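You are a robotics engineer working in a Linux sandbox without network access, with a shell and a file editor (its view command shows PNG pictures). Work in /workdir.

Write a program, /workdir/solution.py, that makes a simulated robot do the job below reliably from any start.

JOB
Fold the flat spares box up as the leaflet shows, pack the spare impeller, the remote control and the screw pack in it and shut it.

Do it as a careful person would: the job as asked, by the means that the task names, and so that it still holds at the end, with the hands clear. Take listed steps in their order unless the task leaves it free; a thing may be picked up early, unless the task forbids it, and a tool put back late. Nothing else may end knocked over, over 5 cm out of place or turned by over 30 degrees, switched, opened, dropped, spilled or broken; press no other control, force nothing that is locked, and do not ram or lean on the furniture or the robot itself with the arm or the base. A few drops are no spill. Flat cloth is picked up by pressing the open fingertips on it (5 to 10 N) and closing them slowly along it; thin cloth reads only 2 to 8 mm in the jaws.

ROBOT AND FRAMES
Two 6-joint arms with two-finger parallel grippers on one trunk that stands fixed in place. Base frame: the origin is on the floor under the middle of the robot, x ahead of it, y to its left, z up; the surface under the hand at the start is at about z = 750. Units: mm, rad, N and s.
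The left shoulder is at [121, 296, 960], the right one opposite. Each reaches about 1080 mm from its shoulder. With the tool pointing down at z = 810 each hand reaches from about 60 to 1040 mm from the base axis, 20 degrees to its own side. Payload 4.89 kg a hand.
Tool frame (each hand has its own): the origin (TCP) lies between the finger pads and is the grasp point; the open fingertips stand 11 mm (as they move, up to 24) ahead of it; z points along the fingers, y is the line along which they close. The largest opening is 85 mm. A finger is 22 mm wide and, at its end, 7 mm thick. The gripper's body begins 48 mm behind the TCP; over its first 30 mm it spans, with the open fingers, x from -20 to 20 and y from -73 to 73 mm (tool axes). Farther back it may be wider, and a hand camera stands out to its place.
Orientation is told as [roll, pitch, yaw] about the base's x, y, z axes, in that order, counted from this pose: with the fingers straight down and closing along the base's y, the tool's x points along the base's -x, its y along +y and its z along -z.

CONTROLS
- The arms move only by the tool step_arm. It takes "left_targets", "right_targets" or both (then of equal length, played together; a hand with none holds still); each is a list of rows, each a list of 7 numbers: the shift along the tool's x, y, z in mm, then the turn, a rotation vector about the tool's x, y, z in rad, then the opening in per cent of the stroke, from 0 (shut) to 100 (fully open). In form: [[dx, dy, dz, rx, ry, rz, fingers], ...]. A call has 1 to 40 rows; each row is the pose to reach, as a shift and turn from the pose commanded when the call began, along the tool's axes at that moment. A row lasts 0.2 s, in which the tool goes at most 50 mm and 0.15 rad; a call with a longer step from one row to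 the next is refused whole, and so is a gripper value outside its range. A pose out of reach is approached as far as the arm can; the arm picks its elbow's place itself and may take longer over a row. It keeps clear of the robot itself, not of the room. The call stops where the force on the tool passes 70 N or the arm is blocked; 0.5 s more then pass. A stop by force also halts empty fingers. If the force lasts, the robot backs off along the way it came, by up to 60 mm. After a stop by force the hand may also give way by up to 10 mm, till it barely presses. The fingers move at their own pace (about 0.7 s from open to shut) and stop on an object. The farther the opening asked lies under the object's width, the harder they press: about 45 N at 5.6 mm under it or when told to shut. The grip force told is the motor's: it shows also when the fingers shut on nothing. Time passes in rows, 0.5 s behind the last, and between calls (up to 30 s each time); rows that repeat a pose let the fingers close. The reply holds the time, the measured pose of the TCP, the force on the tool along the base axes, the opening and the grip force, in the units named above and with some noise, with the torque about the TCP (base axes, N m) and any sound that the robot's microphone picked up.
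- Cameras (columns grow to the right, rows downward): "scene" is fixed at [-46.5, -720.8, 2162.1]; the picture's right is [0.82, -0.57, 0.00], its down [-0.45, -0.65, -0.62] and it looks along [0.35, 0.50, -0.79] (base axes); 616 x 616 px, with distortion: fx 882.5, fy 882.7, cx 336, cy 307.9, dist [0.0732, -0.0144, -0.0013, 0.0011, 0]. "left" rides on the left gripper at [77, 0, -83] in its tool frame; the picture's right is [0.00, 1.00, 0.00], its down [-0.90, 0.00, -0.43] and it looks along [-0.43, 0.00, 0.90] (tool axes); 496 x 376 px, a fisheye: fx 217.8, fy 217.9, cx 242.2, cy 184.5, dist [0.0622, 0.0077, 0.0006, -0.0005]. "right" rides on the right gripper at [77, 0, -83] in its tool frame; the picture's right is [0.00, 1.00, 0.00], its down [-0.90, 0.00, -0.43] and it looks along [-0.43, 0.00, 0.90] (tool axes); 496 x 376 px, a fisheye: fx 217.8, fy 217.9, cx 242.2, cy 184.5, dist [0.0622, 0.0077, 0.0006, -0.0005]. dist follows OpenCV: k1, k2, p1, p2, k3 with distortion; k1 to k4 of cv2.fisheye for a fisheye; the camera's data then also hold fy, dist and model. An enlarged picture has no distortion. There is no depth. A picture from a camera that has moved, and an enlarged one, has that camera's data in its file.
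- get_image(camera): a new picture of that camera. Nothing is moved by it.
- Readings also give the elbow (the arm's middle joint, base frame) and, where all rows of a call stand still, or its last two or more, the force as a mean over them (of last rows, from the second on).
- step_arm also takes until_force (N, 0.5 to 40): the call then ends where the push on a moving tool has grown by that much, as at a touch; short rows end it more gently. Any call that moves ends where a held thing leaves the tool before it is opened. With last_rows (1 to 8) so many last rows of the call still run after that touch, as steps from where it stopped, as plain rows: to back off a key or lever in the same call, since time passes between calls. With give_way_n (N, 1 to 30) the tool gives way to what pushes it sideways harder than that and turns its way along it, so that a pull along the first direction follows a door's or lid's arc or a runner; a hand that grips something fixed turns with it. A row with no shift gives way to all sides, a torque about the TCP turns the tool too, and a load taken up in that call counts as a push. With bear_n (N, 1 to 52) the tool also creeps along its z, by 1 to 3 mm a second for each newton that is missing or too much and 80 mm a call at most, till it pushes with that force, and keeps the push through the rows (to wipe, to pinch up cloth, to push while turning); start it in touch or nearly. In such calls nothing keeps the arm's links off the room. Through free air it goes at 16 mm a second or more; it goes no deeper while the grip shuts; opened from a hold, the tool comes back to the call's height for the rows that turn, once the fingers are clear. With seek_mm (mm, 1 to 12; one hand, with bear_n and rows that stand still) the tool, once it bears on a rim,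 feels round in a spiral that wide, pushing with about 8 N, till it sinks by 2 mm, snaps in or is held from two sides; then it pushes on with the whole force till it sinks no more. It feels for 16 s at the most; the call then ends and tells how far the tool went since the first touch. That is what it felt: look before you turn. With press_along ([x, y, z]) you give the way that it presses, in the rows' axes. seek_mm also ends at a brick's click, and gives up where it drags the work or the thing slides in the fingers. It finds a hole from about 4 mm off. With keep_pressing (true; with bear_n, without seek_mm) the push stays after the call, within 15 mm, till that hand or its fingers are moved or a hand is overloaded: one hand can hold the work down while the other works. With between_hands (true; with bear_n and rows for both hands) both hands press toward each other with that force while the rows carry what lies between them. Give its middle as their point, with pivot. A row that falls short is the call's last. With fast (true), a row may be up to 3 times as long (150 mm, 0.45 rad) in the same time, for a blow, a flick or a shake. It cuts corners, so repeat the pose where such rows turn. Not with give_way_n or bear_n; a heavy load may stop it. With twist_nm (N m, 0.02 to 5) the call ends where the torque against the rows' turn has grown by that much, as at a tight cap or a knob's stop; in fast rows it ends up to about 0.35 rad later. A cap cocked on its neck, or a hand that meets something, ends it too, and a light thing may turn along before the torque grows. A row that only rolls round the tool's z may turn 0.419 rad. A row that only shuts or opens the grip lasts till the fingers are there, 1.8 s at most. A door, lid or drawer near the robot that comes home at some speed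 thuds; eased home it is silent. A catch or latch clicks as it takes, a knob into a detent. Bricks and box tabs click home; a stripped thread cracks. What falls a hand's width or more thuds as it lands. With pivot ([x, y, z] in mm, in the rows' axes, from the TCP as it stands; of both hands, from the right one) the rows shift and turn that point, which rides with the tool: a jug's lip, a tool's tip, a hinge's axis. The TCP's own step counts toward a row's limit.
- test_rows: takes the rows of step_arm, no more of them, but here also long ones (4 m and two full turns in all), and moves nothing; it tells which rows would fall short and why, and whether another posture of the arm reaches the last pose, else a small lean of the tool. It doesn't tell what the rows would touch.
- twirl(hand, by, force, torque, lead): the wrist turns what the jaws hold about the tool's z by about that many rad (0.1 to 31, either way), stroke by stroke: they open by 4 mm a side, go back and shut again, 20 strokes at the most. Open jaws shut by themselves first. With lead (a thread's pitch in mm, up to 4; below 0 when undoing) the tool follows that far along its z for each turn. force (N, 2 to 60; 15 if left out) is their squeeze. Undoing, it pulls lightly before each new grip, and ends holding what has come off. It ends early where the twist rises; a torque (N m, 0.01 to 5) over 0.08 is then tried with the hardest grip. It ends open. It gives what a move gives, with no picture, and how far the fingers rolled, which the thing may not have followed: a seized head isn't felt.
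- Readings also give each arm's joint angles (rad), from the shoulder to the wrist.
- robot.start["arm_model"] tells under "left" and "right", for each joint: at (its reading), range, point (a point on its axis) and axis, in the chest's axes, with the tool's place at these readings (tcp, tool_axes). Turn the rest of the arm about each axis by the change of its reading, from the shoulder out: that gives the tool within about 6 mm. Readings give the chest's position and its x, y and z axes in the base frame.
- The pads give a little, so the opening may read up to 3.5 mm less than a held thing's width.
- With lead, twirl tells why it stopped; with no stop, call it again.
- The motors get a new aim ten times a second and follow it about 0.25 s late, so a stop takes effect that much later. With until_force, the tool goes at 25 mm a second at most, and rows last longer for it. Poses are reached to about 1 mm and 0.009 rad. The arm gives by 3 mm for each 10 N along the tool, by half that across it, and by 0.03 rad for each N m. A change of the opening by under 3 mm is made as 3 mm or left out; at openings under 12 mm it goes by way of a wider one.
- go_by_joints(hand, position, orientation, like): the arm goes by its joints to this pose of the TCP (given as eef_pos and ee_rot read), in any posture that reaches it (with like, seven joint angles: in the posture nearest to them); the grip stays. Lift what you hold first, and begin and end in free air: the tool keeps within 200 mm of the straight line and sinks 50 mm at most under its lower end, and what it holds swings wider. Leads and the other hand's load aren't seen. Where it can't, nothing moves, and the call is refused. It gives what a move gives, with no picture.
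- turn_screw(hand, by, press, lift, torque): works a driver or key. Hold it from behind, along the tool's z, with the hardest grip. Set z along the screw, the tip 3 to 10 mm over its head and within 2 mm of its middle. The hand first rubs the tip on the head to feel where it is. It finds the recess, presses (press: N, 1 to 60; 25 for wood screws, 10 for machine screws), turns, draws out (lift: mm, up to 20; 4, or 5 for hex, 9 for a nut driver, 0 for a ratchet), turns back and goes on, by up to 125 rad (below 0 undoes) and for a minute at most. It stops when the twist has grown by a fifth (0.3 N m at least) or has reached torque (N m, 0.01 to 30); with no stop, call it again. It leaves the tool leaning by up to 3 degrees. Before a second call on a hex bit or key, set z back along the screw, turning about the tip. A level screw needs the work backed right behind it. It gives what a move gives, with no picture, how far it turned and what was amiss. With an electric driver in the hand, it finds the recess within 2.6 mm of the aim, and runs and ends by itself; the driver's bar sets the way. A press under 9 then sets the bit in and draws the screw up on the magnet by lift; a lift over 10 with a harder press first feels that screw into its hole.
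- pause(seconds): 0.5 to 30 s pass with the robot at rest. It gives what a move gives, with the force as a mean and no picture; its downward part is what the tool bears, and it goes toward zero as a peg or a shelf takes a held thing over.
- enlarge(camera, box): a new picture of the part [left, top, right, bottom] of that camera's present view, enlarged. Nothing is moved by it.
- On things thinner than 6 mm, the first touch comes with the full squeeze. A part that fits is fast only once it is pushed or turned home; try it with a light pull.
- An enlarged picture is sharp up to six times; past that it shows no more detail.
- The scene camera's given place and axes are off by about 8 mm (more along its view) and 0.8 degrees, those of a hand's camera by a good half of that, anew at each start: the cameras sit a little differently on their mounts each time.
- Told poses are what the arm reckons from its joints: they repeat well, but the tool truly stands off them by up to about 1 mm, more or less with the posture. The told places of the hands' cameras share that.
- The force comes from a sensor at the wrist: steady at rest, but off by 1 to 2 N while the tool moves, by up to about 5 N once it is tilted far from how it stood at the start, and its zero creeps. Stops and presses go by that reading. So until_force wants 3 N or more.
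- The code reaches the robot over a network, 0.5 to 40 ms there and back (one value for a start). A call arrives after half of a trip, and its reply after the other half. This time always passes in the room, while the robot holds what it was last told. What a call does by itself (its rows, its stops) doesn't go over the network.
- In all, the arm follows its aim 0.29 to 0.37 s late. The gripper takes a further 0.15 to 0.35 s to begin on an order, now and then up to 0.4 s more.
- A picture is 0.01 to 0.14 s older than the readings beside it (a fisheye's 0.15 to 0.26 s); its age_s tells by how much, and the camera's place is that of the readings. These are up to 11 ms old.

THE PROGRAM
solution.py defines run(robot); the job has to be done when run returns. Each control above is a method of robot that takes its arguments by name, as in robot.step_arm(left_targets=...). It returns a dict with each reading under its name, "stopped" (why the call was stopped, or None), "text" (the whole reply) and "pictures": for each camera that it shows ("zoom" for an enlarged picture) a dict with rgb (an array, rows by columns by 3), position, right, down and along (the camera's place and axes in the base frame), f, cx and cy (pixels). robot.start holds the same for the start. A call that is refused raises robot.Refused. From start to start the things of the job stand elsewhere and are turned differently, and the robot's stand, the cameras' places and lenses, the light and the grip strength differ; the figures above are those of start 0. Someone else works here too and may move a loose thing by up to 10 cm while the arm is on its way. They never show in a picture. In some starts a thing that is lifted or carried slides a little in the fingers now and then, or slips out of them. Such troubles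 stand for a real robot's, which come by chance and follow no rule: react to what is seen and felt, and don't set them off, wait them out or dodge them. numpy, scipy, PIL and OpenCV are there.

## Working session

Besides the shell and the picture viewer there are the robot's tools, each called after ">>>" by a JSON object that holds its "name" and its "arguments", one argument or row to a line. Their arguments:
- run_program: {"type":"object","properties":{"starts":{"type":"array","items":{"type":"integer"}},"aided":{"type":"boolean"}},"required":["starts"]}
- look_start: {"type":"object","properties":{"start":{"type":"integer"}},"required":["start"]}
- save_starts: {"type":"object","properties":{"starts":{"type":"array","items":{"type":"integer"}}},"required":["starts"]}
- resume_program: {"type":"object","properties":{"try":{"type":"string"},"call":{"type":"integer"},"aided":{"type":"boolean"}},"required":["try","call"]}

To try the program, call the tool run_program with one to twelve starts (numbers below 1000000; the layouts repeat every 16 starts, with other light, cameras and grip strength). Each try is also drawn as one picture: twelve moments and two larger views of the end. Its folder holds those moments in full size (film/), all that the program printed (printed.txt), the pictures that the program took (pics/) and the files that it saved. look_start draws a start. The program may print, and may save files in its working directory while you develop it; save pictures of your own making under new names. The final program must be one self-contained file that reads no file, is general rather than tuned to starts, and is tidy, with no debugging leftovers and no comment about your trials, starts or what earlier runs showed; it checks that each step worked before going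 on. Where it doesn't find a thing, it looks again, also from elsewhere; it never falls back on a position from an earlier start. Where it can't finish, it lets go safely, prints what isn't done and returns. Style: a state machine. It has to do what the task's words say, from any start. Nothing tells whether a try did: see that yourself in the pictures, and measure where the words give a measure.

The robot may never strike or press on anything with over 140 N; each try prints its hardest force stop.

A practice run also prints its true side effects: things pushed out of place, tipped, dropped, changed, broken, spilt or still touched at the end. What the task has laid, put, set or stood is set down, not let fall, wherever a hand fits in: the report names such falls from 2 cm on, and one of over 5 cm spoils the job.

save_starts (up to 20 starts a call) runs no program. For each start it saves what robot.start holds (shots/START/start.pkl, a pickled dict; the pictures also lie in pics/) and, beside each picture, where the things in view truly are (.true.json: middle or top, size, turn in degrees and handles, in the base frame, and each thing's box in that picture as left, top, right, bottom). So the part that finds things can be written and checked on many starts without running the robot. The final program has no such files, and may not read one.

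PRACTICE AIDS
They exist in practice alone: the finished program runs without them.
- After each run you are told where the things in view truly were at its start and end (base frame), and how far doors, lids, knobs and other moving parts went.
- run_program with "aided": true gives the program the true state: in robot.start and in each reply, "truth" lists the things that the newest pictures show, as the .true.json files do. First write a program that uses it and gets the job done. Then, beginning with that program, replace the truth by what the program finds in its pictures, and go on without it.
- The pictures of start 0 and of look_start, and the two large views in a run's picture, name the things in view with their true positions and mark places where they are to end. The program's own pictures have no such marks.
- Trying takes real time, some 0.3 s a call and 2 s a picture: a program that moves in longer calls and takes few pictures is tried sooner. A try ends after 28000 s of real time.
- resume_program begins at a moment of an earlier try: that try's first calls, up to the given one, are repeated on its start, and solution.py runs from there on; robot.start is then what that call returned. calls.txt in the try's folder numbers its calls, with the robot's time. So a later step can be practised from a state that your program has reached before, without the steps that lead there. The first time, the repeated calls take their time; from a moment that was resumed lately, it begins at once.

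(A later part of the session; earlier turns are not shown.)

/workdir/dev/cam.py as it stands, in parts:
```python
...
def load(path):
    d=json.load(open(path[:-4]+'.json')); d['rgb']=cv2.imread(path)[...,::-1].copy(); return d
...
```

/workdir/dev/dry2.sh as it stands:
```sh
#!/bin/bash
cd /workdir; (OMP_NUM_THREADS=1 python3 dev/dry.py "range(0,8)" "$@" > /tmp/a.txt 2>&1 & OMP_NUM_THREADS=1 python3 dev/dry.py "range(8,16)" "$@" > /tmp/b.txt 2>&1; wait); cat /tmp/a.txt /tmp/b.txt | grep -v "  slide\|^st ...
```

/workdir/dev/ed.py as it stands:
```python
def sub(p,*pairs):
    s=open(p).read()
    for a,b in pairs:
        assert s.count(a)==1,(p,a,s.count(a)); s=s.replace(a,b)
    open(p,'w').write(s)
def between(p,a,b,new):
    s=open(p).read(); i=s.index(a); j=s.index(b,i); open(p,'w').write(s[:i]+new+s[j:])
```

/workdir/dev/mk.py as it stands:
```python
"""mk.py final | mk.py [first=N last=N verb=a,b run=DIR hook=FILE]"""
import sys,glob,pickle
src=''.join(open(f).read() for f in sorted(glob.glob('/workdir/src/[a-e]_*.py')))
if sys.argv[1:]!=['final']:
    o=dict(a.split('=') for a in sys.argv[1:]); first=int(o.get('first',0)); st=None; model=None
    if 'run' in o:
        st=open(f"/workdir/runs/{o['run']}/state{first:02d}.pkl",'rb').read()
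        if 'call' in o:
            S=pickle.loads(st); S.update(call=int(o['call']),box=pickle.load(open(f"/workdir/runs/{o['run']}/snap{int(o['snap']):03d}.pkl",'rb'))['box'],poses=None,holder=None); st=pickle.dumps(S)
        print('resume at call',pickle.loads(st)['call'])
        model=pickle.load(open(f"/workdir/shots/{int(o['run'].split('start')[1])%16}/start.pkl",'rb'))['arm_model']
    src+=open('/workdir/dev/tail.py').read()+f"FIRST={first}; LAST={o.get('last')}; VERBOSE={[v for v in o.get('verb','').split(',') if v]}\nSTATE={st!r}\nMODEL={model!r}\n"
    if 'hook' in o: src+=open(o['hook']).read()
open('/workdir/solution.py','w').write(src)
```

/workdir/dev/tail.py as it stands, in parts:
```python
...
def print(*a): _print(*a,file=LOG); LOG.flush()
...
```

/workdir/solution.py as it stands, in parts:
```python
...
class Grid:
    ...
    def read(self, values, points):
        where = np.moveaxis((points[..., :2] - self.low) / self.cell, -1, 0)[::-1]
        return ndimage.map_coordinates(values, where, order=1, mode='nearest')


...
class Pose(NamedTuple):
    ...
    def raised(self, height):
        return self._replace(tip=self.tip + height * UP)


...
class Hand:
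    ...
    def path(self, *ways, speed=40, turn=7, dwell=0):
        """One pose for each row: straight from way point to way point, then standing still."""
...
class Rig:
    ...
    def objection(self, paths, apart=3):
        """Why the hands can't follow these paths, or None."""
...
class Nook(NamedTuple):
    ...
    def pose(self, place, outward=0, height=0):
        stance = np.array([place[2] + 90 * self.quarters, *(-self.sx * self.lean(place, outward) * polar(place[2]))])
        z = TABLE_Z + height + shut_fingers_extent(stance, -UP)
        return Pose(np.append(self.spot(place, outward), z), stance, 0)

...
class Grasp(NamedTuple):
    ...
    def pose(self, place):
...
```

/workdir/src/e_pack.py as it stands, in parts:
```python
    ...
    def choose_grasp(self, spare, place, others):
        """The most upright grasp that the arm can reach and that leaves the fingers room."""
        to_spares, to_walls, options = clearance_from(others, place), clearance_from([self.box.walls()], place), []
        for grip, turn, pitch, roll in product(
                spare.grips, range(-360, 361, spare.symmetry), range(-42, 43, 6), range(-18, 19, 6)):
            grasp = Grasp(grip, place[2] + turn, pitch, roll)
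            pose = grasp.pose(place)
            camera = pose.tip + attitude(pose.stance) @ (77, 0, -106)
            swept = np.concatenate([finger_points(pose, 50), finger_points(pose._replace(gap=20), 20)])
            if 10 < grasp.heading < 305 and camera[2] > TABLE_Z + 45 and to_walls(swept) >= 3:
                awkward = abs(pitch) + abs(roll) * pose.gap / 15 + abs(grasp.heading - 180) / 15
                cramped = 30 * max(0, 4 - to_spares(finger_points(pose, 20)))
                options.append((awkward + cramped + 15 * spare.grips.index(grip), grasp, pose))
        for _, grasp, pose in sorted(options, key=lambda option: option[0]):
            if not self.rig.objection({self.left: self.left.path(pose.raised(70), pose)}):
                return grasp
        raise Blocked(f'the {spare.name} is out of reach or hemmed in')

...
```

>>> {"name": "run_program", "arguments": {
  "starts": [1008,1009,1010,1011,1012,1013,1014,1015]
}}

```text
start 1008: the program ran to its end; ended at 778 s after 419 calls; force stops 0; side effects: none; picture: runs/061_start1008/film.png
truly, at the start (base frame, mm): flat spares box middle [593.0, 72.0, 751.0], turned 125.0 degrees; spare impeller middle [717.0, 354.0, 760.0], turned 172.0 degrees; flat spares box inside top [592.0, 71.0, 753.0], turned 125.0 degrees; remote control middle [781.0, 533.0, 758.0], turned 59.0 degrees; screw pack middle [572.0, 396.0, 760.0], turned -139.0 degrees; flat spares box back wall middle [504.0, 11.0, 751.0], turned to -0.0 degrees (shut 90.0, open 0.0); flat spares box left back ear middle [578.0, -94.0, 751.0], turned to 0.0 degrees (shut 90.0, open 0.0); flat spares box left side middle [666.0, -33.0, 751.0], turned to 0.0 degrees (shut 90.0, open 0.0); flat spares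 box lid middle [419.0, -48.0, 751.0], turned to 0.0 degrees (shut 90.0, open 0.0); flat spares box right back ear middle [432.0, 116.0, 751.0], turned to 0.0 degrees (shut 90.0, open 0.0); flat spares box right side middle [520.0, 178.0, 751.0], turned to 0.0 degrees (shut 90.0, open 0.0); flat spares box front wall middle [682.0, 134.0, 751.0], turned to -0.0 degrees (shut 90.0, open 0.0); flat spares box left lid wing middle [483.0, -147.0, 751.0], turned to 0.0 degrees (shut 90.0, open 0.0); flat spares box wall top middle [707.0, 151.0, 751.0], turned to -0.0 degrees (shut 90.0, open 0.0); flat spares box left front ear middle [754.0, 28.0, 751.0], turned to -0.0 degrees (shut 90.0, open 0.0); flat spares box right lid wing middle [350.0, 47.0, 751.0], turned to 0.0 degrees (shut 90.0, open 0.0)
truly, at the end (base frame, mm): flat spares box middle [620.0, -119.0, 751.0], turned 180.0 degrees; spare impeller middle [659.0, -124.0, 763.0], turned 109.0 degrees; flat spares box inside top [620.0, -120.0, 753.0], turned 180.0 degrees; remote control middle [573.0, -146.0, 761.0], turned 90.0 degrees; screw pack middle [575.0, -82.0, 763.0], turned 88.0 degrees; flat spares box back wall middle [620.0, -200.0, 778.0], turned to 90.0 degrees (shut 90.0, open 0.0); flat spares box left back ear middle [692.0, -197.0, 778.0], turned to 89.6 degrees (shut 90.0, open 0.0); flat spares box right back ear middle [547.0, -197.0, 778.0], turned to 89.6 degrees (shut 90.0, open 0.0); flat spares box lid middle [620.0, -124.0, 802.0], turned to 91.9 degrees (shut 90.0, open 0.0); flat spares box left lid wing middle [716.0, -121.0, 782.0], turned to 92.8 degrees (shut 90.0, open 0.0); flat spares box right lid wing middle [524.0, -120.0, 782.0], turned to 92.3 degrees (shut 90.0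, open 0.0); flat spares box left side middle [722.0, -119.0, 778.0], turned to 89.4 degrees (shut 90.0, open 0.0); flat spares box right side middle [518.0, -118.0, 778.0], turned to 89.4 degrees (shut 90.0, open 0.0); flat spares box wall top middle [621.0, -40.0, 805.0], turned to 80.8 degrees (shut 90.0, open 0.0); flat spares box front wall middle [621.0, -37.0, 778.0], turned to 89.5 degrees (shut 90.0, open 0.0); flat spares box inner wall middle [621.0, -44.0, 780.0], turned to 98.3 degrees (shut 90.0, open 0.0)
truly, parts that move: flat spares box back wall turns from 90 (shut) to 0 (open) degrees: -0 at the start, -0.2 to 90.5 on the way, 90 at the end; flat spares box left back ear turns from 90 (shut) to 0 (open) degrees: 0 at the start, -27.3 to 147.3 on the way, 89.6 at the end; flat spares box left side turns from 90 (shut) to 0 (open) degrees: 0 at the start, 0 to 146.1 on the way, 89.4 at the end; flat spares box lid turns from 90 (shut) to 0 (open) degrees: 0 at the start, -0.6 to 91.9 on the way, 91.9 at the end; flat spares box right back ear turns from 90 (shut) to 0 (open) degrees: 0 at the start, -27.9 to 146.7 on the way, 89.6 at the end; flat spares box right side turns from 90 (shut) to 0 (open) degrees: 0 at the start, 0 to 146.9 on the way, 89.4 at the end; flat spares box front wall turns from 90 (shut) to 0 (open) degrees: -0 at the start, -0 to 91.1 on the way, 89.5 at the end; flat spares box left lid wing turns from 90 (shut) to 0 (open) degrees: 0 at the start, 0 to 156.8 on the way, 92.8 at the end
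packing a second spare: the fingers close on nothing
The box is folded, packed and shut.

start 1009: the program ran to its end; ended at 767 s after 392 calls; force stops 0; side effects: none; picture: runs/061_start1009/film.png
truly, at the start (base frame, mm): flat spares box middle [530.0, -34.0, 751.0], turned 23.0 degrees; spare impeller middle [832.0, 288.0, 760.0], turned 40.0 degrees; flat spares box inside top [529.0, -33.0, 753.0], turned 23.0 degrees; remote control middle [722.0, 115.0, 758.0], turned -94.0 degrees; screw pack middle [656.0, 328.0, 760.0], turned 76.0 degrees; flat spares box front wall middle [572.0, -134.0, 751.0], turned to -0.0 degrees (shut 90.0, open 0.0); flat spares box wall top middle [584.0, -161.0, 751.0], turned to -0.0 degrees (shut 90.0, open 0.0); flat spares box lid flap middle [408.0, 251.0, 751.0], turned to 0.0 degrees (shut 90.0, open 0.0); flat spares box inner wall middle [596.0, -188.0, 751.0], turned to -0.0 degrees (shut 90.0, open 0.0); flat spares box right lid wing middle [553.0, 209.0, 751.0], turned to 0.0 degrees (shut 90.0, open 0.0); flat spares box left front ear middle [454.0, -183.0, 751.0], turned to -0.0 degrees (shut 90.0, open 0.0); flat spares box right front ear middle [690.0, -83.0, 751.0], turned to -0.0 degrees (shut 90.0, open 0.0); flat spares box left side middle [412.0, -85.0, 751.0], turned to 0.0 degrees (shut 90.0, open 0.0); flat spares box right side middle [647.0, 16.0, 751.0], turned to 0.0 degrees (shut 90.0, open 0.0); flat spares box back wall middle [487.0, 65.0, 751.0], turned to -0.0 degrees (shut 90.0, open 0.0); flat spares box lid middle [447.0, 160.0, 751.0], turned to 0.0 degrees (shut 90.0, open 0.0)
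truly, at the end (base frame, mm): flat spares box middle [618.0, -119.0, 751.0], turned -180.0 degrees; spare impeller middle [658.0, -132.0, 763.0], turned -11.0 degrees; flat spares box inside top [618.0, -121.0, 753.0], turned -180.0 degrees; remote control middle [571.0, -147.0, 761.0], turned -90.0 degrees; screw pack middle [570.0, -84.0, 763.0], turned -90.0 degrees; flat spares box back wall middle [618.0, -201.0, 778.0], turned to 90.0 degrees (shut 90.0, open 0.0); flat spares box left back ear middle [690.0, -198.0, 778.0], turned to 89.6 degrees (shut 90.0, open 0.0); flat spares box right back ear middle [546.0, -198.0, 778.0], turned to 89.6 degrees (shut 90.0, open 0.0); flat spares box lid middle [618.0, -124.0, 802.0], turned to 91.9 degrees (shut 90.0, open 0.0); flat spares box left lid wing middle [714.0, -122.0, 781.0], turned to 92.9 degrees (shut 90.0, open 0.0); flat spares box right lid wing middle [522.0, -122.0, 781.0], turned to 93.1 degrees (shut 90.0, open 0.0); flat spares box left side middle [720.0, -119.0, 778.0], turned to 89.4 degrees (shut 90.0, open 0.0); flat spares box right side middle [516.0, -120.0, 778.0], turned to 89.4 degrees (shut 90.0, open 0.0); flat spares box wall top middle [618.0, -41.0, 805.0], turned to 81.8 degrees (shut 90.0, open 0.0); flat spares box front wall middle [618.0, -38.0, 778.0], turned to 89.5 degrees (shut 90.0, open 0.0); flat spares box inner wall middle [618.0, -45.0, 779.0], turned to 97.4 degrees (shut 90.0, open 0.0)
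truly, parts that move: flat spares box front wall turns from 90 (shut) to 0 (open) degrees: -0 at the start, -0 to 91.1 on the way, 89.5 at the end; flat spares box wall top turns from 90 (shut) to 0 (open) degrees: -0 at the start, -0 to 81.8 on the way, 81.8 at the end; flat spares box lid flap turns from 90 (shut) to 0 (open) degrees: 0 at the start, 0 to 112.3 on the way, 88.3 at the end; flat spares box inner wall turns from 90 (shut) to 0 (open) degrees: -0 at the start, -0 to 118.9 on the way, 97.4 at the end; flat spares box right lid wing turns from 90 (shut) to 0 (open) degrees: 0 at the start, 0 to 157.2 on the way, 93.1 at the end; flat spares box left front ear turns from 90 (shut) to 0 (open) degrees: -0 at the start, -27.9 to 135.8 on the way, 89.6 at the end; flat spares box right front ear turns from 90 (shut) to 0 (open) degrees: -0 at the start, -27.9 to 137 on the way, 89.6 at the end; flat spares box left side turns from 90 (shut) to 0 (open) degrees: 0 at the start, 0 to 146.3 on the way, 89.4 at the end
The box is folded, packed and shut.

start 1010: the program ran to its end; ended at 742 s after 395 calls; force stops 0; side effects: none; picture: runs/061_start1010/film.png
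truly, at the start (base frame, mm): flat spares box middle [711.0, -19.0, 751.0], turned -164.0 degrees; spare impeller middle [626.0, 356.0, 760.0], turned 143.0 degrees; flat spares box inside top [712.0, -20.0, 753.0], turned -164.0 degrees; remote control middle [637.0, 214.0, 758.0], turned 163.0 degrees; screw pack middle [753.0, 363.0, 760.0], turned -90.0 degrees; flat spares box right side middle [588.0, -54.0, 751.0], turned to 0.0 degrees (shut 90.0, open 0.0); flat spares box right back ear middle [617.0, -157.0, 751.0], turned to 0.0 degrees (shut 90.0, open 0.0); flat spares box right front ear middle [559.0, 50.0, 751.0], turned to -0.0 degrees (shut 90.0, open 0.0); flat spares box back wall middle [741.0, -123.0, 751.0], turned to -0.0 degrees (shut 90.0, open 0.0); flat spares box right lid wing middle [657.0, -257.0, 751.0], turned to 0.0 degrees (shut 90.0, open 0.0); flat spares box front wall middle [682.0, 86.0, 751.0], turned to -0.0 degrees (shut 90.0, open 0.0); flat spares box lid middle [769.0, -222.0, 751.0], turned to 0.0 degrees (shut 90.0, open 0.0); flat spares box wall top middle [673.0, 114.0, 751.0], turned to -0.0 degrees (shut 90.0, open 0.0); flat spares box inner wall middle [665.0, 142.0, 751.0], turned to -0.0 degrees (shut 90.0, open 0.0); flat spares box left side middle [834.0, 16.0, 751.0], turned to 0.0 degrees (shut 90.0, open 0.0); flat spares box left back ear middle [864.0, -87.0, 751.0], turned to 0.0 degrees (shut 90.0, open 0.0)
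truly, at the end (base frame, mm): flat spares box middle [633.0, -121.0, 751.0], turned 180.0 degrees; spare impeller middle [671.0, -127.0, 763.0], turned 107.0 degrees; flat spares box inside top [633.0, -122.0, 753.0], turned 180.0 degrees; remote control middle [585.0, -146.0, 761.0], turned 89.0 degrees; screw pack middle [588.0, -84.0, 763.0], turned -91.0 degrees; flat spares box back wall middle [632.0, -203.0, 778.0], turned to 89.6 degrees (shut 90.0, open 0.0); flat spares box right back ear middle [560.0, -199.0, 778.0], turned to 89.6 degrees (shut 90.0, open 0.0); flat spares box left back ear middle [705.0, -200.0, 778.0], turned to 89.6 degrees (shut 90.0, open 0.0); flat spares box lid middle [633.0, -126.0, 802.0], turned to 92.3 degrees (shut 90.0, open 0.0); flat spares box right lid wing middle [537.0, -123.0, 782.0], turned to 92.6 degrees (shut 90.0, open 0.0); flat spares box right side middle [531.0, -120.0, 778.0], turned to 89.5 degrees (shut 90.0, open 0.0); flat spares box left lid wing middle [729.0, -124.0, 782.0], turned to 92.6 degrees (shut 90.0, open 0.0); flat spares box left side middle [735.0, -121.0, 778.0], turned to 89.4 degrees (shut 90.0, open 0.0); flat spares box wall top middle [634.0, -42.0, 805.0], turned to 81.0 degrees (shut 90.0, open 0.0); flat spares box front wall middle [634.0, -39.0, 778.0], turned to 89.5 degrees (shut 90.0, open 0.0); flat spares box inner wall middle [634.0, -46.0, 779.0], turned to 98.1 degrees (shut 90.0, open 0.0)
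truly, parts that move: flat spares box right side turns from 90 (shut) to 0 (open) degrees: 0 at the start, 0 to 147.3 on the way, 89.5 at the end; flat spares box right back ear turns from 90 (shut) to 0 (open) degrees: 0 at the start, -29.9 to 146.6 on the way, 89.6 at the end; flat spares box right front ear turns from 90 (shut) to 0 (open) degrees: -0 at the start, -29.9 to 136.2 on the way, 89.6 at the end; flat spares box back wall turns from 90 (shut) to 0 (open) degrees: -0 at the start, -0.2 to 90.5 on the way, 89.6 at the end; flat spares box right lid wing turns from 90 (shut) to 0 (open) degrees: 0 at the start, 0 to 156.5 on the way, 92.6 at the end; flat spares box front wall turns from 90 (shut) to 0 (open) degrees: -0 at the start, -0 to 91 on the way, 89.5 at the end; flat spares box lid turns from 90 (shut) to 0 (open) degrees: 0 at the start, -0.7 to 92.3 on the way, 92.3 at the end; flat spares box wall top turns from 90 (shut) to 0 (open) degrees: -0 at the start, -0.9 to 81 on the way, 81 at the end
packing a second spare: what the fingers held has slipped out
The box is folded, packed and shut.

start 1011: the program ran to its end; ended at 752 s after 402 calls; force stops 0; side effects: none; picture: runs/061_start1011/film.png
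truly, at the start (base frame, mm): flat spares box middle [619.0, 110.0, 751.0], turned 156.0 degrees; spare impeller middle [979.0, 269.0, 760.0], turned -56.0 degrees; flat spares box inside top [618.0, 109.0, 753.0], turned 156.0 degrees; remote control middle [641.0, 405.0, 758.0], turned -117.0 degrees; screw pack middle [742.0, 426.0, 760.0], turned 108.0 degrees; flat spares box lid middle [533.0, -83.0, 751.0], turned to 0.0 degrees (shut 90.0, open 0.0); flat spares box back wall middle [575.0, 11.0, 751.0], turned to -0.0 degrees (shut 90.0, open 0.0); flat spares box left lid wing middle [639.0, -134.0, 751.0], turned to 0.0 degrees (shut 90.0, open 0.0); flat spares box right lid wing middle [425.0, -39.0, 751.0], turned to 0.0 degrees (shut 90.0, open 0.0); flat spares box left back ear middle [692.0, -40.0, 751.0], turned to 0.0 degrees (shut 90.0, open 0.0); flat spares box lid flap middle [493.0, -173.0, 751.0], turned to 0.0 degrees (shut 90.0, open 0.0); flat spares box right back ear middle [458.0, 64.0, 751.0], turned to 0.0 degrees (shut 90.0, open 0.0); flat spares box left side middle [736.0, 58.0, 751.0], turned to 0.0 degrees (shut 90.0, open 0.0); flat spares box right side middle [502.0, 162.0, 751.0], turned to 0.0 degrees (shut 90.0, open 0.0); flat spares box front wall middle [663.0, 209.0, 751.0], turned to -0.0 degrees (shut 90.0, open 0.0); flat spares box left front ear middle [779.0, 157.0, 751.0], turned to -0.0 degrees (shut 90.0, open 0.0)
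truly, at the end (base frame, mm): flat spares box middle [637.0, -118.0, 751.0], turned 178.0 degrees; spare impeller middle [669.0, -132.0, 763.0], turned -131.0 degrees; flat spares box inside top [637.0, -120.0, 753.0], turned 178.0 degrees; remote control middle [587.0, -145.0, 761.0], turned -92.0 degrees; screw pack middle [591.0, -82.0, 763.0], turned 88.0 degrees; flat spares box back wall middle [634.0, -200.0, 778.0], turned to 89.7 degrees (shut 90.0, open 0.0); flat spares box right back ear middle [562.0, -195.0, 778.0], turned to 89.6 degrees (shut 90.0, open 0.0); flat spares box left back ear middle [707.0, -198.0, 778.0], turned to 89.6 degrees (shut 90.0, open 0.0); flat spares box lid middle [636.0, -123.0, 803.0], turned to 91.6 degrees (shut 90.0, open 0.0); flat spares box right lid wing middle [541.0, -118.0, 782.0], turned to 92.7 degrees (shut 90.0, open 0.0); flat spares box left lid wing middle [733.0, -123.0, 782.0], turned to 92.3 degrees (shut 90.0, open 0.0); flat spares box right side middle [535.0, -115.0, 778.0], turned to 89.4 degrees (shut 90.0, open 0.0); flat spares box left side middle [738.0, -121.0, 778.0], turned to 89.4 degrees (shut 90.0, open 0.0); flat spares box wall top middle [639.0, -40.0, 805.0], turned to 80.9 degrees (shut 90.0, open 0.0); flat spares box front wall middle [639.0, -36.0, 778.0], turned to 89.5 degrees (shut 90.0, open 0.0); flat spares box inner wall middle [639.0, -43.0, 780.0], turned to 98.3 degrees (shut 90.0, open 0.0)
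truly, parts that move: flat spares box lid turns from 90 (shut) to 0 (open) degrees: 0 at the start, -0.5 to 91.6 on the way, 91.6 at the end; flat spares box back wall turns from 90 (shut) to 0 (open) degrees: -0 at the start, -0.1 to 90.5 on the way, 89.7 at the end; flat spares box left lid wing turns from 90 (shut) to 0 (open) degrees: 0 at the start, 0 to 156.1 on the way, 92.3 at the end; flat spares box right lid wing turns from 90 (shut) to 0 (open) degrees: 0 at the start, 0 to 156.6 on the way, 92.7 at the end; flat spares box left back ear turns from 90 (shut) to 0 (open) degrees: 0 at the start, -27.9 to 146.3 on the way, 89.6 at the end; flat spares box lid flap turns from 90 (shut) to 0 (open) degrees: 0 at the start, 0 to 111.8 on the way, 88.5 at the end; flat spares box right back ear turns from 90 (shut) to 0 (open) degrees: 0 at the start, -27.9 to 145.5 on the way, 89.6 at the end; flat spares box left side turns from 90 (shut) to 0 (open) degrees: 0 at the start, 0 to 146.7 on the way, 89.4 at the end
packing one spare: a place is out of the left hand's reach
The box is folded, packed and shut.

start 1012: the program ran to its end; ended at 710 s after 372 calls; force stops 0; side effects: none; picture: runs/061_start1012/film.png
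truly, at the start (base frame, mm): flat spares box middle [567.0, 65.0, 751.0], turned 178.0 degrees; spare impeller middle [956.0, 331.0, 760.0], turned 149.0 degrees; flat spares box inside top [566.0, 63.0, 753.0], turned 178.0 degrees; remote control middle [562.0, 385.0, 758.0], turned -38.0 degrees; screw pack middle [745.0, 326.0, 760.0], turned -77.0 degrees; flat spares box back wall middle [564.0, -43.0, 751.0], turned to -0.0 degrees (shut 90.0, open 0.0); flat spares box right back ear middle [436.0, -39.0, 751.0], turned to 0.0 degrees (shut 90.0, open 0.0); flat spares box lid middle [561.0, -146.0, 751.0], turned to 0.0 degrees (shut 90.0, open 0.0); flat spares box left back ear middle [692.0, -46.0, 751.0], turned to 0.0 degrees (shut 90.0, open 0.0); flat spares box right side middle [438.0, 68.0, 751.0], turned to 0.0 degrees (shut 90.0, open 0.0); flat spares box left side middle [695.0, 62.0, 751.0], turned to 0.0 degrees (shut 90.0, open 0.0); flat spares box right lid wing middle [443.0, -146.0, 751.0], turned to 0.0 degrees (shut 90.0, open 0.0); flat spares box left lid wing middle [678.0, -153.0, 751.0], turned to 0.0 degrees (shut 90.0, open 0.0); flat spares box front wall middle [569.0, 173.0, 751.0], turned to -0.0 degrees (shut 90.0, open 0.0); flat spares box wall top middle [570.0, 203.0, 751.0], turned to -0.0 degrees (shut 90.0, open 0.0); flat spares box right front ear middle [441.0, 176.0, 751.0], turned to -0.0 degrees (shut 90.0, open 0.0)
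truly, at the end (base frame, mm): flat spares box middle [619.0, -118.0, 751.0], turned -178.0 degrees; spare impeller middle [657.0, -116.0, 763.0], turned 112.0 degrees; flat spares box inside top [619.0, -120.0, 753.0], turned -178.0 degrees; remote control middle [572.0, -148.0, 761.0], turned -88.0 degrees; screw pack middle [572.0, -89.0, 763.0], turned -88.0 degrees; flat spares box back wall middle [622.0, -201.0, 778.0], turned to 88.7 degrees (shut 90.0, open 0.0); flat spares box right back ear middle [550.0, -200.0, 778.0], turned to 89.5 degrees (shut 90.0, open 0.0); flat spares box left back ear middle [695.0, -194.0, 778.0], turned to 89.5 degrees (shut 90.0, open 0.0); flat spares box lid middle [619.0, -125.0, 801.0], turned to 93.8 degrees (shut 90.0, open 0.0); flat spares box right lid wing middle [524.0, -126.0, 781.0], turned to 93.1 degrees (shut 90.0, open 0.0); flat spares box left lid wing middle [715.0, -118.0, 781.0], turned to 93.5 degrees (shut 90.0, open 0.0); flat spares box right side middle [518.0, -122.0, 778.0], turned to 89.6 degrees (shut 90.0, open 0.0); flat spares box left side middle [721.0, -114.0, 778.0], turned to 89.6 degrees (shut 90.0, open 0.0); flat spares box wall top middle [616.0, -40.0, 805.0], turned to 81.7 degrees (shut 90.0, open 0.0); flat spares box front wall middle [616.0, -37.0, 778.0], turned to 89.5 degrees (shut 90.0, open 0.0); flat spares box inner wall middle [616.0, -44.0, 779.0], turned to 97.5 degrees (shut 90.0, open 0.0)
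truly, parts that move: flat spares box back wall turns from 90 (shut) to 0 (open) degrees: -0 at the start, -0.2 to 90.5 on the way, 88.7 at the end; flat spares box right back ear turns from 90 (shut) to 0 (open) degrees: 0 at the start, -28.7 to 146.3 on the way, 89.5 at the end; flat spares box lid turns from 90 (shut) to 0 (open) degrees: 0 at the start, -0.7 to 93.8 on the way, 93.8 at the end; flat spares box left back ear turns from 90 (shut) to 0 (open) degrees: 0 at the start, -27.9 to 146.5 on the way, 89.5 at the end; flat spares box right side turns from 90 (shut) to 0 (open) degrees: 0 at the start, 0 to 147.1 on the way, 89.6 at the end; flat spares box left side turns from 90 (shut) to 0 (open) degrees: 0 at the start, 0 to 146.8 on the way, 89.6 at the end; flat spares box right lid wing turns from 90 (shut) to 0 (open) degrees: 0 at the start, 0 to 158 on the way, 93.1 at the end; flat spares box left lid wing turns from 90 (shut) to 0 (open) degrees: 0 at the start, 0 to 158.7 on the way, 93.5 at the end
The box is folded, packed and shut.

start 1013: the program ran to its end; ended at 720 s after 371 calls; force stops 0; side effects: none; picture: runs/061_start1013/film.png
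truly, at the start (base frame, mm): flat spares box middle [560.0, 70.0, 751.0], turned -174.0 degrees; spare impeller middle [858.0, 407.0, 760.0], turned -49.0 degrees; flat spares box inside top [560.0, 68.0, 753.0], turned -174.0 degrees; remote control middle [712.0, 534.0, 758.0], turned -99.0 degrees; screw pack middle [677.0, 426.0, 760.0], turned 160.0 degrees; flat spares box back wall middle [571.0, -38.0, 751.0], turned to -0.0 degrees (shut 90.0, open 0.0); flat spares box lid middle [581.0, -141.0, 751.0], turned to 0.0 degrees (shut 90.0, open 0.0); flat spares box right back ear middle [443.0, -50.0, 751.0], turned to 0.0 degrees (shut 90.0, open 0.0); flat spares box right lid wing middle [465.0, -156.0, 751.0], turned to 0.0 degrees (shut 90.0, open 0.0); flat spares box left back ear middle [698.0, -24.0, 751.0], turned to 0.0 degrees (shut 90.0, open 0.0); flat spares box left lid wing middle [699.0, -132.0, 751.0], turned to 0.0 degrees (shut 90.0, open 0.0); flat spares box right side middle [432.0, 57.0, 751.0], turned to 0.0 degrees (shut 90.0, open 0.0); flat spares box lid flap middle [591.0, -239.0, 751.0], turned to 0.0 degrees (shut 90.0, open 0.0); flat spares box left side middle [687.0, 83.0, 751.0], turned to 0.0 degrees (shut 90.0, open 0.0); flat spares box front wall middle [549.0, 177.0, 751.0], turned to -0.0 degrees (shut 90.0, open 0.0); flat spares box right front ear middle [421.0, 164.0, 751.0], turned to -0.0 degrees (shut 90.0, open 0.0)
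truly, at the end (base frame, mm): flat spares box middle [614.0, -121.0, 751.0], turned -178.0 degrees; spare impeller middle [647.0, -126.0, 763.0], turned -127.0 degrees; flat spares box inside top [614.0, -123.0, 753.0], turned -178.0 degrees; remote control middle [568.0, -151.0, 761.0], turned -88.0 degrees; screw pack middle [566.0, -87.0, 763.0], turned 92.0 degrees; flat spares box back wall middle [617.0, -203.0, 778.0], turned to 89.6 degrees (shut 90.0, open 0.0); flat spares box right back ear middle [545.0, -202.0, 778.0], turned to 89.6 degrees (shut 90.0, open 0.0); flat spares box left back ear middle [689.0, -197.0, 778.0], turned to 89.6 degrees (shut 90.0, open 0.0); flat spares box lid middle [614.0, -126.0, 802.0], turned to 92.3 degrees (shut 90.0, open 0.0); flat spares box right lid wing middle [518.0, -128.0, 782.0], turned to 93.0 degrees (shut 90.0, open 0.0); flat spares box left lid wing middle [710.0, -120.0, 781.0], turned to 92.7 degrees (shut 90.0, open 0.0); flat spares box right side middle [512.0, -125.0, 778.0], turned to 89.5 degrees (shut 90.0, open 0.0); flat spares box left side middle [716.0, -117.0, 778.0], turned to 89.5 degrees (shut 90.0, open 0.0); flat spares box wall top middle [611.0, -43.0, 805.0], turned to 81.2 degrees (shut 90.0, open 0.0); flat spares box front wall middle [611.0, -39.0, 778.0], turned to 89.5 degrees (shut 90.0, open 0.0); flat spares box inner wall middle [611.0, -46.0, 779.0], turned to 97.9 degrees (shut 90.0, open 0.0)
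truly, parts that move: flat spares box back wall turns from 90 (shut) to 0 (open) degrees: -0 at the start, -0.2 to 90.5 on the way, 89.6 at the end; flat spares box lid turns from 90 (shut) to 0 (open) degrees: 0 at the start, -0.6 to 92.3 on the way, 92.3 at the end; flat spares box right back ear turns from 90 (shut) to 0 (open) degrees: 0 at the start, -27.9 to 146.9 on the way, 89.6 at the end; flat spares box right lid wing turns from 90 (shut) to 0 (open) degrees: 0 at the start, 0 to 157.2 on the way, 93 at the end; flat spares box left back ear turns from 90 (shut) to 0 (open) degrees: 0 at the start, -27.9 to 147 on the way, 89.6 at the end; flat spares box left lid wing turns from 90 (shut) to 0 (open) degrees: 0 at the start, 0 to 156.7 on the way, 92.7 at the end; flat spares box right side turns from 90 (shut) to 0 (open) degrees: 0 at the start, 0 to 146.8 on the way, 89.5 at the end; flat spares box lid flap turns from 90 (shut) to 0 (open) degrees: 0 at the start, 0 to 111.1 on the way, 87.9 at the end
The box is folded, packed and shut.

start 1014: the program ran to its end; ended at 797 s after 415 calls; force stops 0; side effects: none; picture: runs/061_start1014/film.png
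truly, at the start (base frame, mm): flat spares box middle [671.0, -51.0, 751.0], turned 56.0 degrees; spare impeller middle [856.0, 301.0, 760.0], turned -105.0 degrees; flat spares box inside top [670.0, -50.0, 753.0], turned 56.0 degrees; remote control middle [728.0, 378.0, 758.0], turned -124.0 degrees; screw pack middle [578.0, 325.0, 760.0], turned -166.0 degrees; flat spares box left back ear middle [510.0, -96.0, 751.0], turned to 0.0 degrees (shut 90.0, open 0.0); flat spares box left side middle [599.0, -157.0, 751.0], turned to 0.0 degrees (shut 90.0, open 0.0); flat spares box back wall middle [582.0, 10.0, 751.0], turned to -0.0 degrees (shut 90.0, open 0.0); flat spares box left lid wing middle [428.0, -27.0, 751.0], turned to 0.0 degrees (shut 90.0, open 0.0); flat spares box lid middle [497.0, 68.0, 751.0], turned to 0.0 degrees (shut 90.0, open 0.0); flat spares box left front ear middle [688.0, -217.0, 751.0], turned to -0.0 degrees (shut 90.0, open 0.0); flat spares box right lid wing middle [560.0, 167.0, 751.0], turned to 0.0 degrees (shut 90.0, open 0.0); flat spares box front wall middle [760.0, -112.0, 751.0], turned to -0.0 degrees (shut 90.0, open 0.0); flat spares box wall top middle [785.0, -129.0, 751.0], turned to -0.0 degrees (shut 90.0, open 0.0); flat spares box right back ear middle [655.0, 115.0, 751.0], turned to 0.0 degrees (shut 90.0, open 0.0); flat spares box right side middle [744.0, 55.0, 751.0], turned to 0.0 degrees (shut 90.0, open 0.0)
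truly, at the end (base frame, mm): flat spares box middle [636.0, -118.0, 751.0], turned 179.0 degrees; spare impeller middle [668.0, -130.0, 763.0], turned -131.0 degrees; flat spares box inside top [636.0, -120.0, 753.0], turned 179.0 degrees; remote control middle [585.0, -145.0, 761.0], turned -91.0 degrees; screw pack middle [589.0, -84.0, 763.0], turned 88.0 degrees; flat spares box back wall middle [634.0, -200.0, 778.0], turned to 89.4 degrees (shut 90.0, open 0.0); flat spares box right back ear middle [562.0, -195.0, 778.0], turned to 89.6 degrees (shut 90.0, open 0.0); flat spares box left back ear middle [707.0, -198.0, 778.0], turned to 89.6 degrees (shut 90.0, open 0.0); flat spares box lid middle [636.0, -124.0, 802.0], turned to 92.5 degrees (shut 90.0, open 0.0); flat spares box right lid wing middle [539.0, -119.0, 782.0], turned to 92.1 degrees (shut 90.0, open 0.0); flat spares box right side middle [534.0, -116.0, 778.0], turned to 89.5 degrees (shut 90.0, open 0.0); flat spares box left lid wing middle [732.0, -123.0, 782.0], turned to 92.0 degrees (shut 90.0, open 0.0); flat spares box left side middle [737.0, -120.0, 778.0], turned to 89.5 degrees (shut 90.0, open 0.0); flat spares box wall top middle [637.0, -40.0, 805.0], turned to 80.9 degrees (shut 90.0, open 0.0); flat spares box front wall middle [637.0, -36.0, 778.0], turned to 89.5 degrees (shut 90.0, open 0.0); flat spares box inner wall middle [637.0, -44.0, 780.0], turned to 98.3 degrees (shut 90.0, open 0.0)
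truly, parts that move: flat spares box left back ear turns from 90 (shut) to 0 (open) degrees: 0 at the start, -27.9 to 144.5 on the way, 89.6 at the end; flat spares box left side turns from 90 (shut) to 0 (open) degrees: 0 at the start, 0 to 146.6 on the way, 89.5 at the end; flat spares box back wall turns from 90 (shut) to 0 (open) degrees: -0 at the start, -0.2 to 90.5 on the way, 89.4 at the end; flat spares box left lid wing turns from 90 (shut) to 0 (open) degrees: 0 at the start, 0 to 156.1 on the way, 92 at the end; flat spares box lid turns from 90 (shut) to 0 (open) degrees: 0 at the start, -0.5 to 92.5 on the way, 92.5 at the end; flat spares box left front ear turns from 90 (shut) to 0 (open) degrees: -0 at the start, -27.9 to 137.1 on the way, 89.6 at the end; flat spares box right lid wing turns from 90 (shut) to 0 (open) degrees: 0 at the start, 0 to 156.2 on the way, 92.1 at the end; flat spares box front wall turns from 90 (shut) to 0 (open) degrees: -0 at the start, -0 to 91 on the way, 89.5 at the end
packing a second spare: what the fingers held has slipped out
The box is folded, packed and shut.

start 1015: the program ran to its end; ended at 741 s after 372 calls; force stops 0; side effects: none; picture: runs/061_start1015/film.png
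truly, at the start (base frame, mm): flat spares box middle [590.0, -28.0, 751.0], turned 167.0 degrees; spare impeller middle [733.0, 246.0, 760.0], turned 130.0 degrees; flat spares box inside top [590.0, -30.0, 753.0], turned 167.0 degrees; remote control middle [613.0, 237.0, 758.0], turned 2.0 degrees; screw pack middle [630.0, 454.0, 760.0], turned -16.0 degrees; flat spares box left side middle [715.0, -57.0, 751.0], turned to 0.0 degrees (shut 90.0, open 0.0); flat spares box back wall middle [565.0, -134.0, 751.0], turned to -0.0 degrees (shut 90.0, open 0.0); flat spares box left back ear middle [690.0, -162.0, 751.0], turned to 0.0 degrees (shut 90.0, open 0.0); flat spares box front wall middle [614.0, 77.0, 751.0], turned to -0.0 degrees (shut 90.0, open 0.0); flat spares box left front ear middle [739.0, 47.0, 751.0], turned to -0.0 degrees (shut 90.0, open 0.0); flat spares box lid middle [542.0, -234.0, 751.0], turned to 0.0 degrees (shut 90.0, open 0.0); flat spares box left lid wing middle [656.0, -264.0, 751.0], turned to 0.0 degrees (shut 90.0, open 0.0); flat spares box wall top middle [621.0, 106.0, 751.0], turned to -0.0 degrees (shut 90.0, open 0.0); flat spares box right side middle [465.0, 1.0, 751.0], turned to 0.0 degrees (shut 90.0, open 0.0); flat spares box right back ear middle [441.0, -104.0, 751.0], turned to 0.0 degrees (shut 90.0, open 0.0); flat spares box inner wall middle [628.0, 135.0, 751.0], turned to -0.0 degrees (shut 90.0, open 0.0)
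truly, at the end (base frame, mm): flat spares box middle [618.0, -117.0, 751.0], turned -177.0 degrees; spare impeller middle [659.0, -116.0, 763.0], turned 108.0 degrees; flat spares box inside top [618.0, -119.0, 753.0], turned -177.0 degrees; remote control middle [569.0, -147.0, 761.0], turned 94.0 degrees; screw pack middle [580.0, -80.0, 763.0], turned -163.0 degrees; flat spares box back wall middle [622.0, -199.0, 778.0], turned to 89.8 degrees (shut 90.0, open 0.0); flat spares box right back ear middle [549.0, -199.0, 778.0], turned to 89.7 degrees (shut 90.0, open 0.0); flat spares box left back ear middle [694.0, -192.0, 778.0], turned to 89.6 degrees (shut 90.0, open 0.0); flat spares box lid middle [618.0, -123.0, 802.0], turned to 92.1 degrees (shut 90.0, open 0.0); flat spares box right lid wing middle [522.0, -124.0, 781.0], turned to 92.9 degrees (shut 90.0, open 0.0); flat spares box left lid wing middle [715.0, -115.0, 781.0], turned to 89.7 degrees (shut 90.0, open 0.0); flat spares box right side middle [516.0, -122.0, 778.0], turned to 89.5 degrees (shut 90.0, open 0.0); flat spares box left side middle [719.0, -113.0, 778.0], turned to 89.4 degrees (shut 90.0, open 0.0); flat spares box wall top middle [614.0, -39.0, 805.0], turned to 81.6 degrees (shut 90.0, open 0.0); flat spares box front wall middle [614.0, -36.0, 778.0], turned to 89.5 degrees (shut 90.0, open 0.0); flat spares box inner wall middle [614.0, -43.0, 779.0], turned to 97.6 degrees (shut 90.0, open 0.0)
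truly, parts that move: flat spares box left side turns from 90 (shut) to 0 (open) degrees: 0 at the start, 0 to 146.9 on the way, 89.4 at the end; flat spares box back wall turns from 90 (shut) to 0 (open) degrees: -0 at the start, -0.2 to 90.5 on the way, 89.8 at the end; flat spares box left back ear turns from 90 (shut) to 0 (open) degrees: 0 at the start, -27.9 to 145.7 on the way, 89.6 at the end; flat spares box front wall turns from 90 (shut) to 0 (open) degrees: -0 at the start, -0 to 91 on the way, 89.5 at the end; flat spares box left front ear turns from 90 (shut) to 0 (open) degrees: -0 at the start, -27.9 to 136.4 on the way, 89.6 at the end; flat spares box lid turns from 90 (shut) to 0 (open) degrees: 0 at the start, -0.6 to 92.1 on the way, 92.1 at the end; flat spares box left lid wing turns from 90 (shut) to 0 (open) degrees: 0 at the start, 0 to 156 on the way, 89.7 at the end; flat spares box wall top turns from 90 (shut) to 0 (open) degrees: -0 at the start, -0 to 81.6 on the way, 81.6 at the end
The box is folded, packed and shut.
```

```bash
cd /workdir && md5sum solution.py; ls runs | tail -9 | tr '\n' ' '; ls runs/061_start1011 runs/061_start1011/film | tr '\n' ' '; ls runs/061_start1011/pics | grep png | tail -32 | tr '\n' ' '
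```

```text
261bd77fd6f5cce7ef1f17046589ba7e  solution.py
060_start139 061_start1008 061_start1009 061_start1010 061_start1011 061_start1012 061_start1013 061_start1014 061_start1015 runs/061_start1011: calls.txt film film.png pics printed.txt solution.py  runs/061_start1011/film: 00_0s.png 01_22s.png 02_57s.png 03_83s.png 04_133s.png 05_171s.png 06_247s.png 07_309s.png 08_441s.png 09_545s.png 10_714s.png 11_752s.png 207_right.png 222_right.png 231_right.png 247_right.png 256_right.png 272_right.png 281_right.png 297_right.png 306_right.png 317_right.png 322_left.png 325_left.png 328_left.png 332_left.png 338_left.png 340_right.png 344_left.png 347_left.png 350_left.png 353_left.png 365_left.png 369_left.png 372_left.png 376_left.png 387_left.png 391_left.png 395_left.png 407_left.png 410_right.png 418_right.png 441_right.png 444_right.png 
```

```bash
cd /workdir && python3 - <<'E'
import cv2,json,numpy as np
ims=[]
for n in (325,328,332,344,350,353):
    p=f'runs/061_start1011/pics/{n}_left'; im=cv2.imread(p+'.png'); j=json.load(open(p+'.json'))
    print(n,np.round(j['position']),np.round(j['along'],2))
    cv2.putText(im,str(n),(4,18),0,.6,(0,255,255),2); ims.append(cv2.resize(im,None,fx=.85,fy=.85))
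cv2.imwrite('v.png',np.vstack([np.hstack(ims[:3]),np.hstack(ims[3:])]))
E
awk '$2>505 && $2<580' runs/061_start1011/calls.txt | awk '{printf "%s:%s:%s ",$1,$2,substr($4,1,1)}'
```

```text
325 [ 498.  322. 1042.] [ 0.65  0.07 -0.76]
328 [784. 364. 964.] [ 0.77  0.07 -0.63]
332 [896. 214. 917.] [ 0.5   0.35 -0.79]
344 [ 657.  282. 1042.] [ 0.65  0.07 -0.76]
350 [785. 363. 963.] [ 0.77  0.07 -0.63]
353 [895. 216. 917.] [ 0.5   0.35 -0.79]
262:505.2:s 263:506.3:p 264:506.3:g 265:508.7:s 266:510.1:s 267:516.8:s 268:520.3:p 269:522.9:s 270:524.3:s 271:525.4:s 272:527.4:s 273:528.5:p 274:528.5:g 275:529.9:s 276:531.2:s 277:535.0:s 278:536.1:p 279:536.1:g 280:537.8:s 281:538.8:p 282:538.8:g 283:542.0:s 284:543.0:p 285:543.0:g 286:545.4:s 287:546.4:p 288:546.4:g 289:547.8:s 290:551.5:s 291:553.6:s 292:554.4:s 293:555.4:p 294:555.5:g 295:556.5:p 296:556.5:g 297:558.8:s 298:560.4:s 299:561.5:p 300:561.5:g 301:563.2:s 302:564.2:p 303:564.2:g 304:566.6:s 305:567.6:p 306:567.7:g 307:570.8:s 308:571.8:p 309:571.8:g 310:573.2:s 311:576.8:s 
```

View /workdir/v.png

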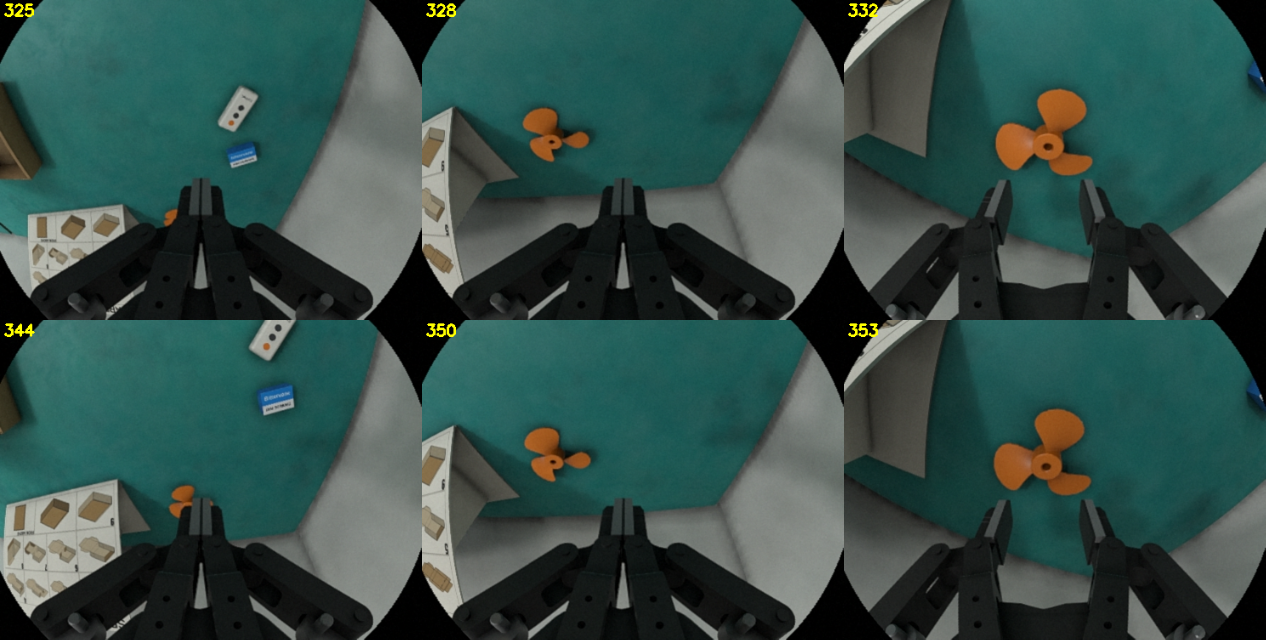

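```bash
cd /workdir && python3 - <<'E'
exec(open('dev/ed.py').read())
sub('src/e_pack.py',
('''"""The most upright grasp that the arm can reach and that leaves the fingers room."""''','''"""The most upright grasp that the arm reaches with a margin and that leaves the fingers room."""'''),
("""            if not self.rig.objection({self.left: self.left.path(pose.raised(70), pose)}):
""","""            beyond = pose._replace(tip=pose.tip + (5, 2, 0))
            if not self.rig.objection({self.left: self.left.path(pose.raised(70), pose, beyond, beyond.raised(70))}):
"""))
E
cat > dev/t17.py <<'E'
"""t17.py RUNPREFIX: first|last film frame of each try -> v.png"""
import sys,glob,cv2,numpy as np
T=[]
for r in sorted(glob.glob(f'/workdir/runs/{sys.argv[1]}_*')):
    f=sorted(glob.glob(r+'/film/*.png')); a,b=(cv2.resize(cv2.imread(p),(300,300),interpolation=cv2.INTER_AREA)[60:260,130:] for p in (f[0],f[-1]))
    t=np.hstack([a,b,np.zeros((200,6,3),np.uint8)]); cv2.putText(t,r.split('start')[1],(2,195),0,.5,(0,255,255),1); T.append(t)
T+=[T[0]*0]*(-len(T)%4)
cv2.imwrite('/workdir/v.png',np.vstack([np.hstack(T[i:i+4]) for i in range(0,len(T),4)]))
E
python3 dev/t17.py 061; timeout 500 dev/dry2.sh 2>&1 | cut -c1-4 | sort | uniq -c; python3 dev/mk.py final; awk 'length>120' solution.py | wc -l; md5sum solution.py
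```

```text
     16  ok 
0
ff0cb3a920318d9da14df5ad14613ec7  solution.py
```

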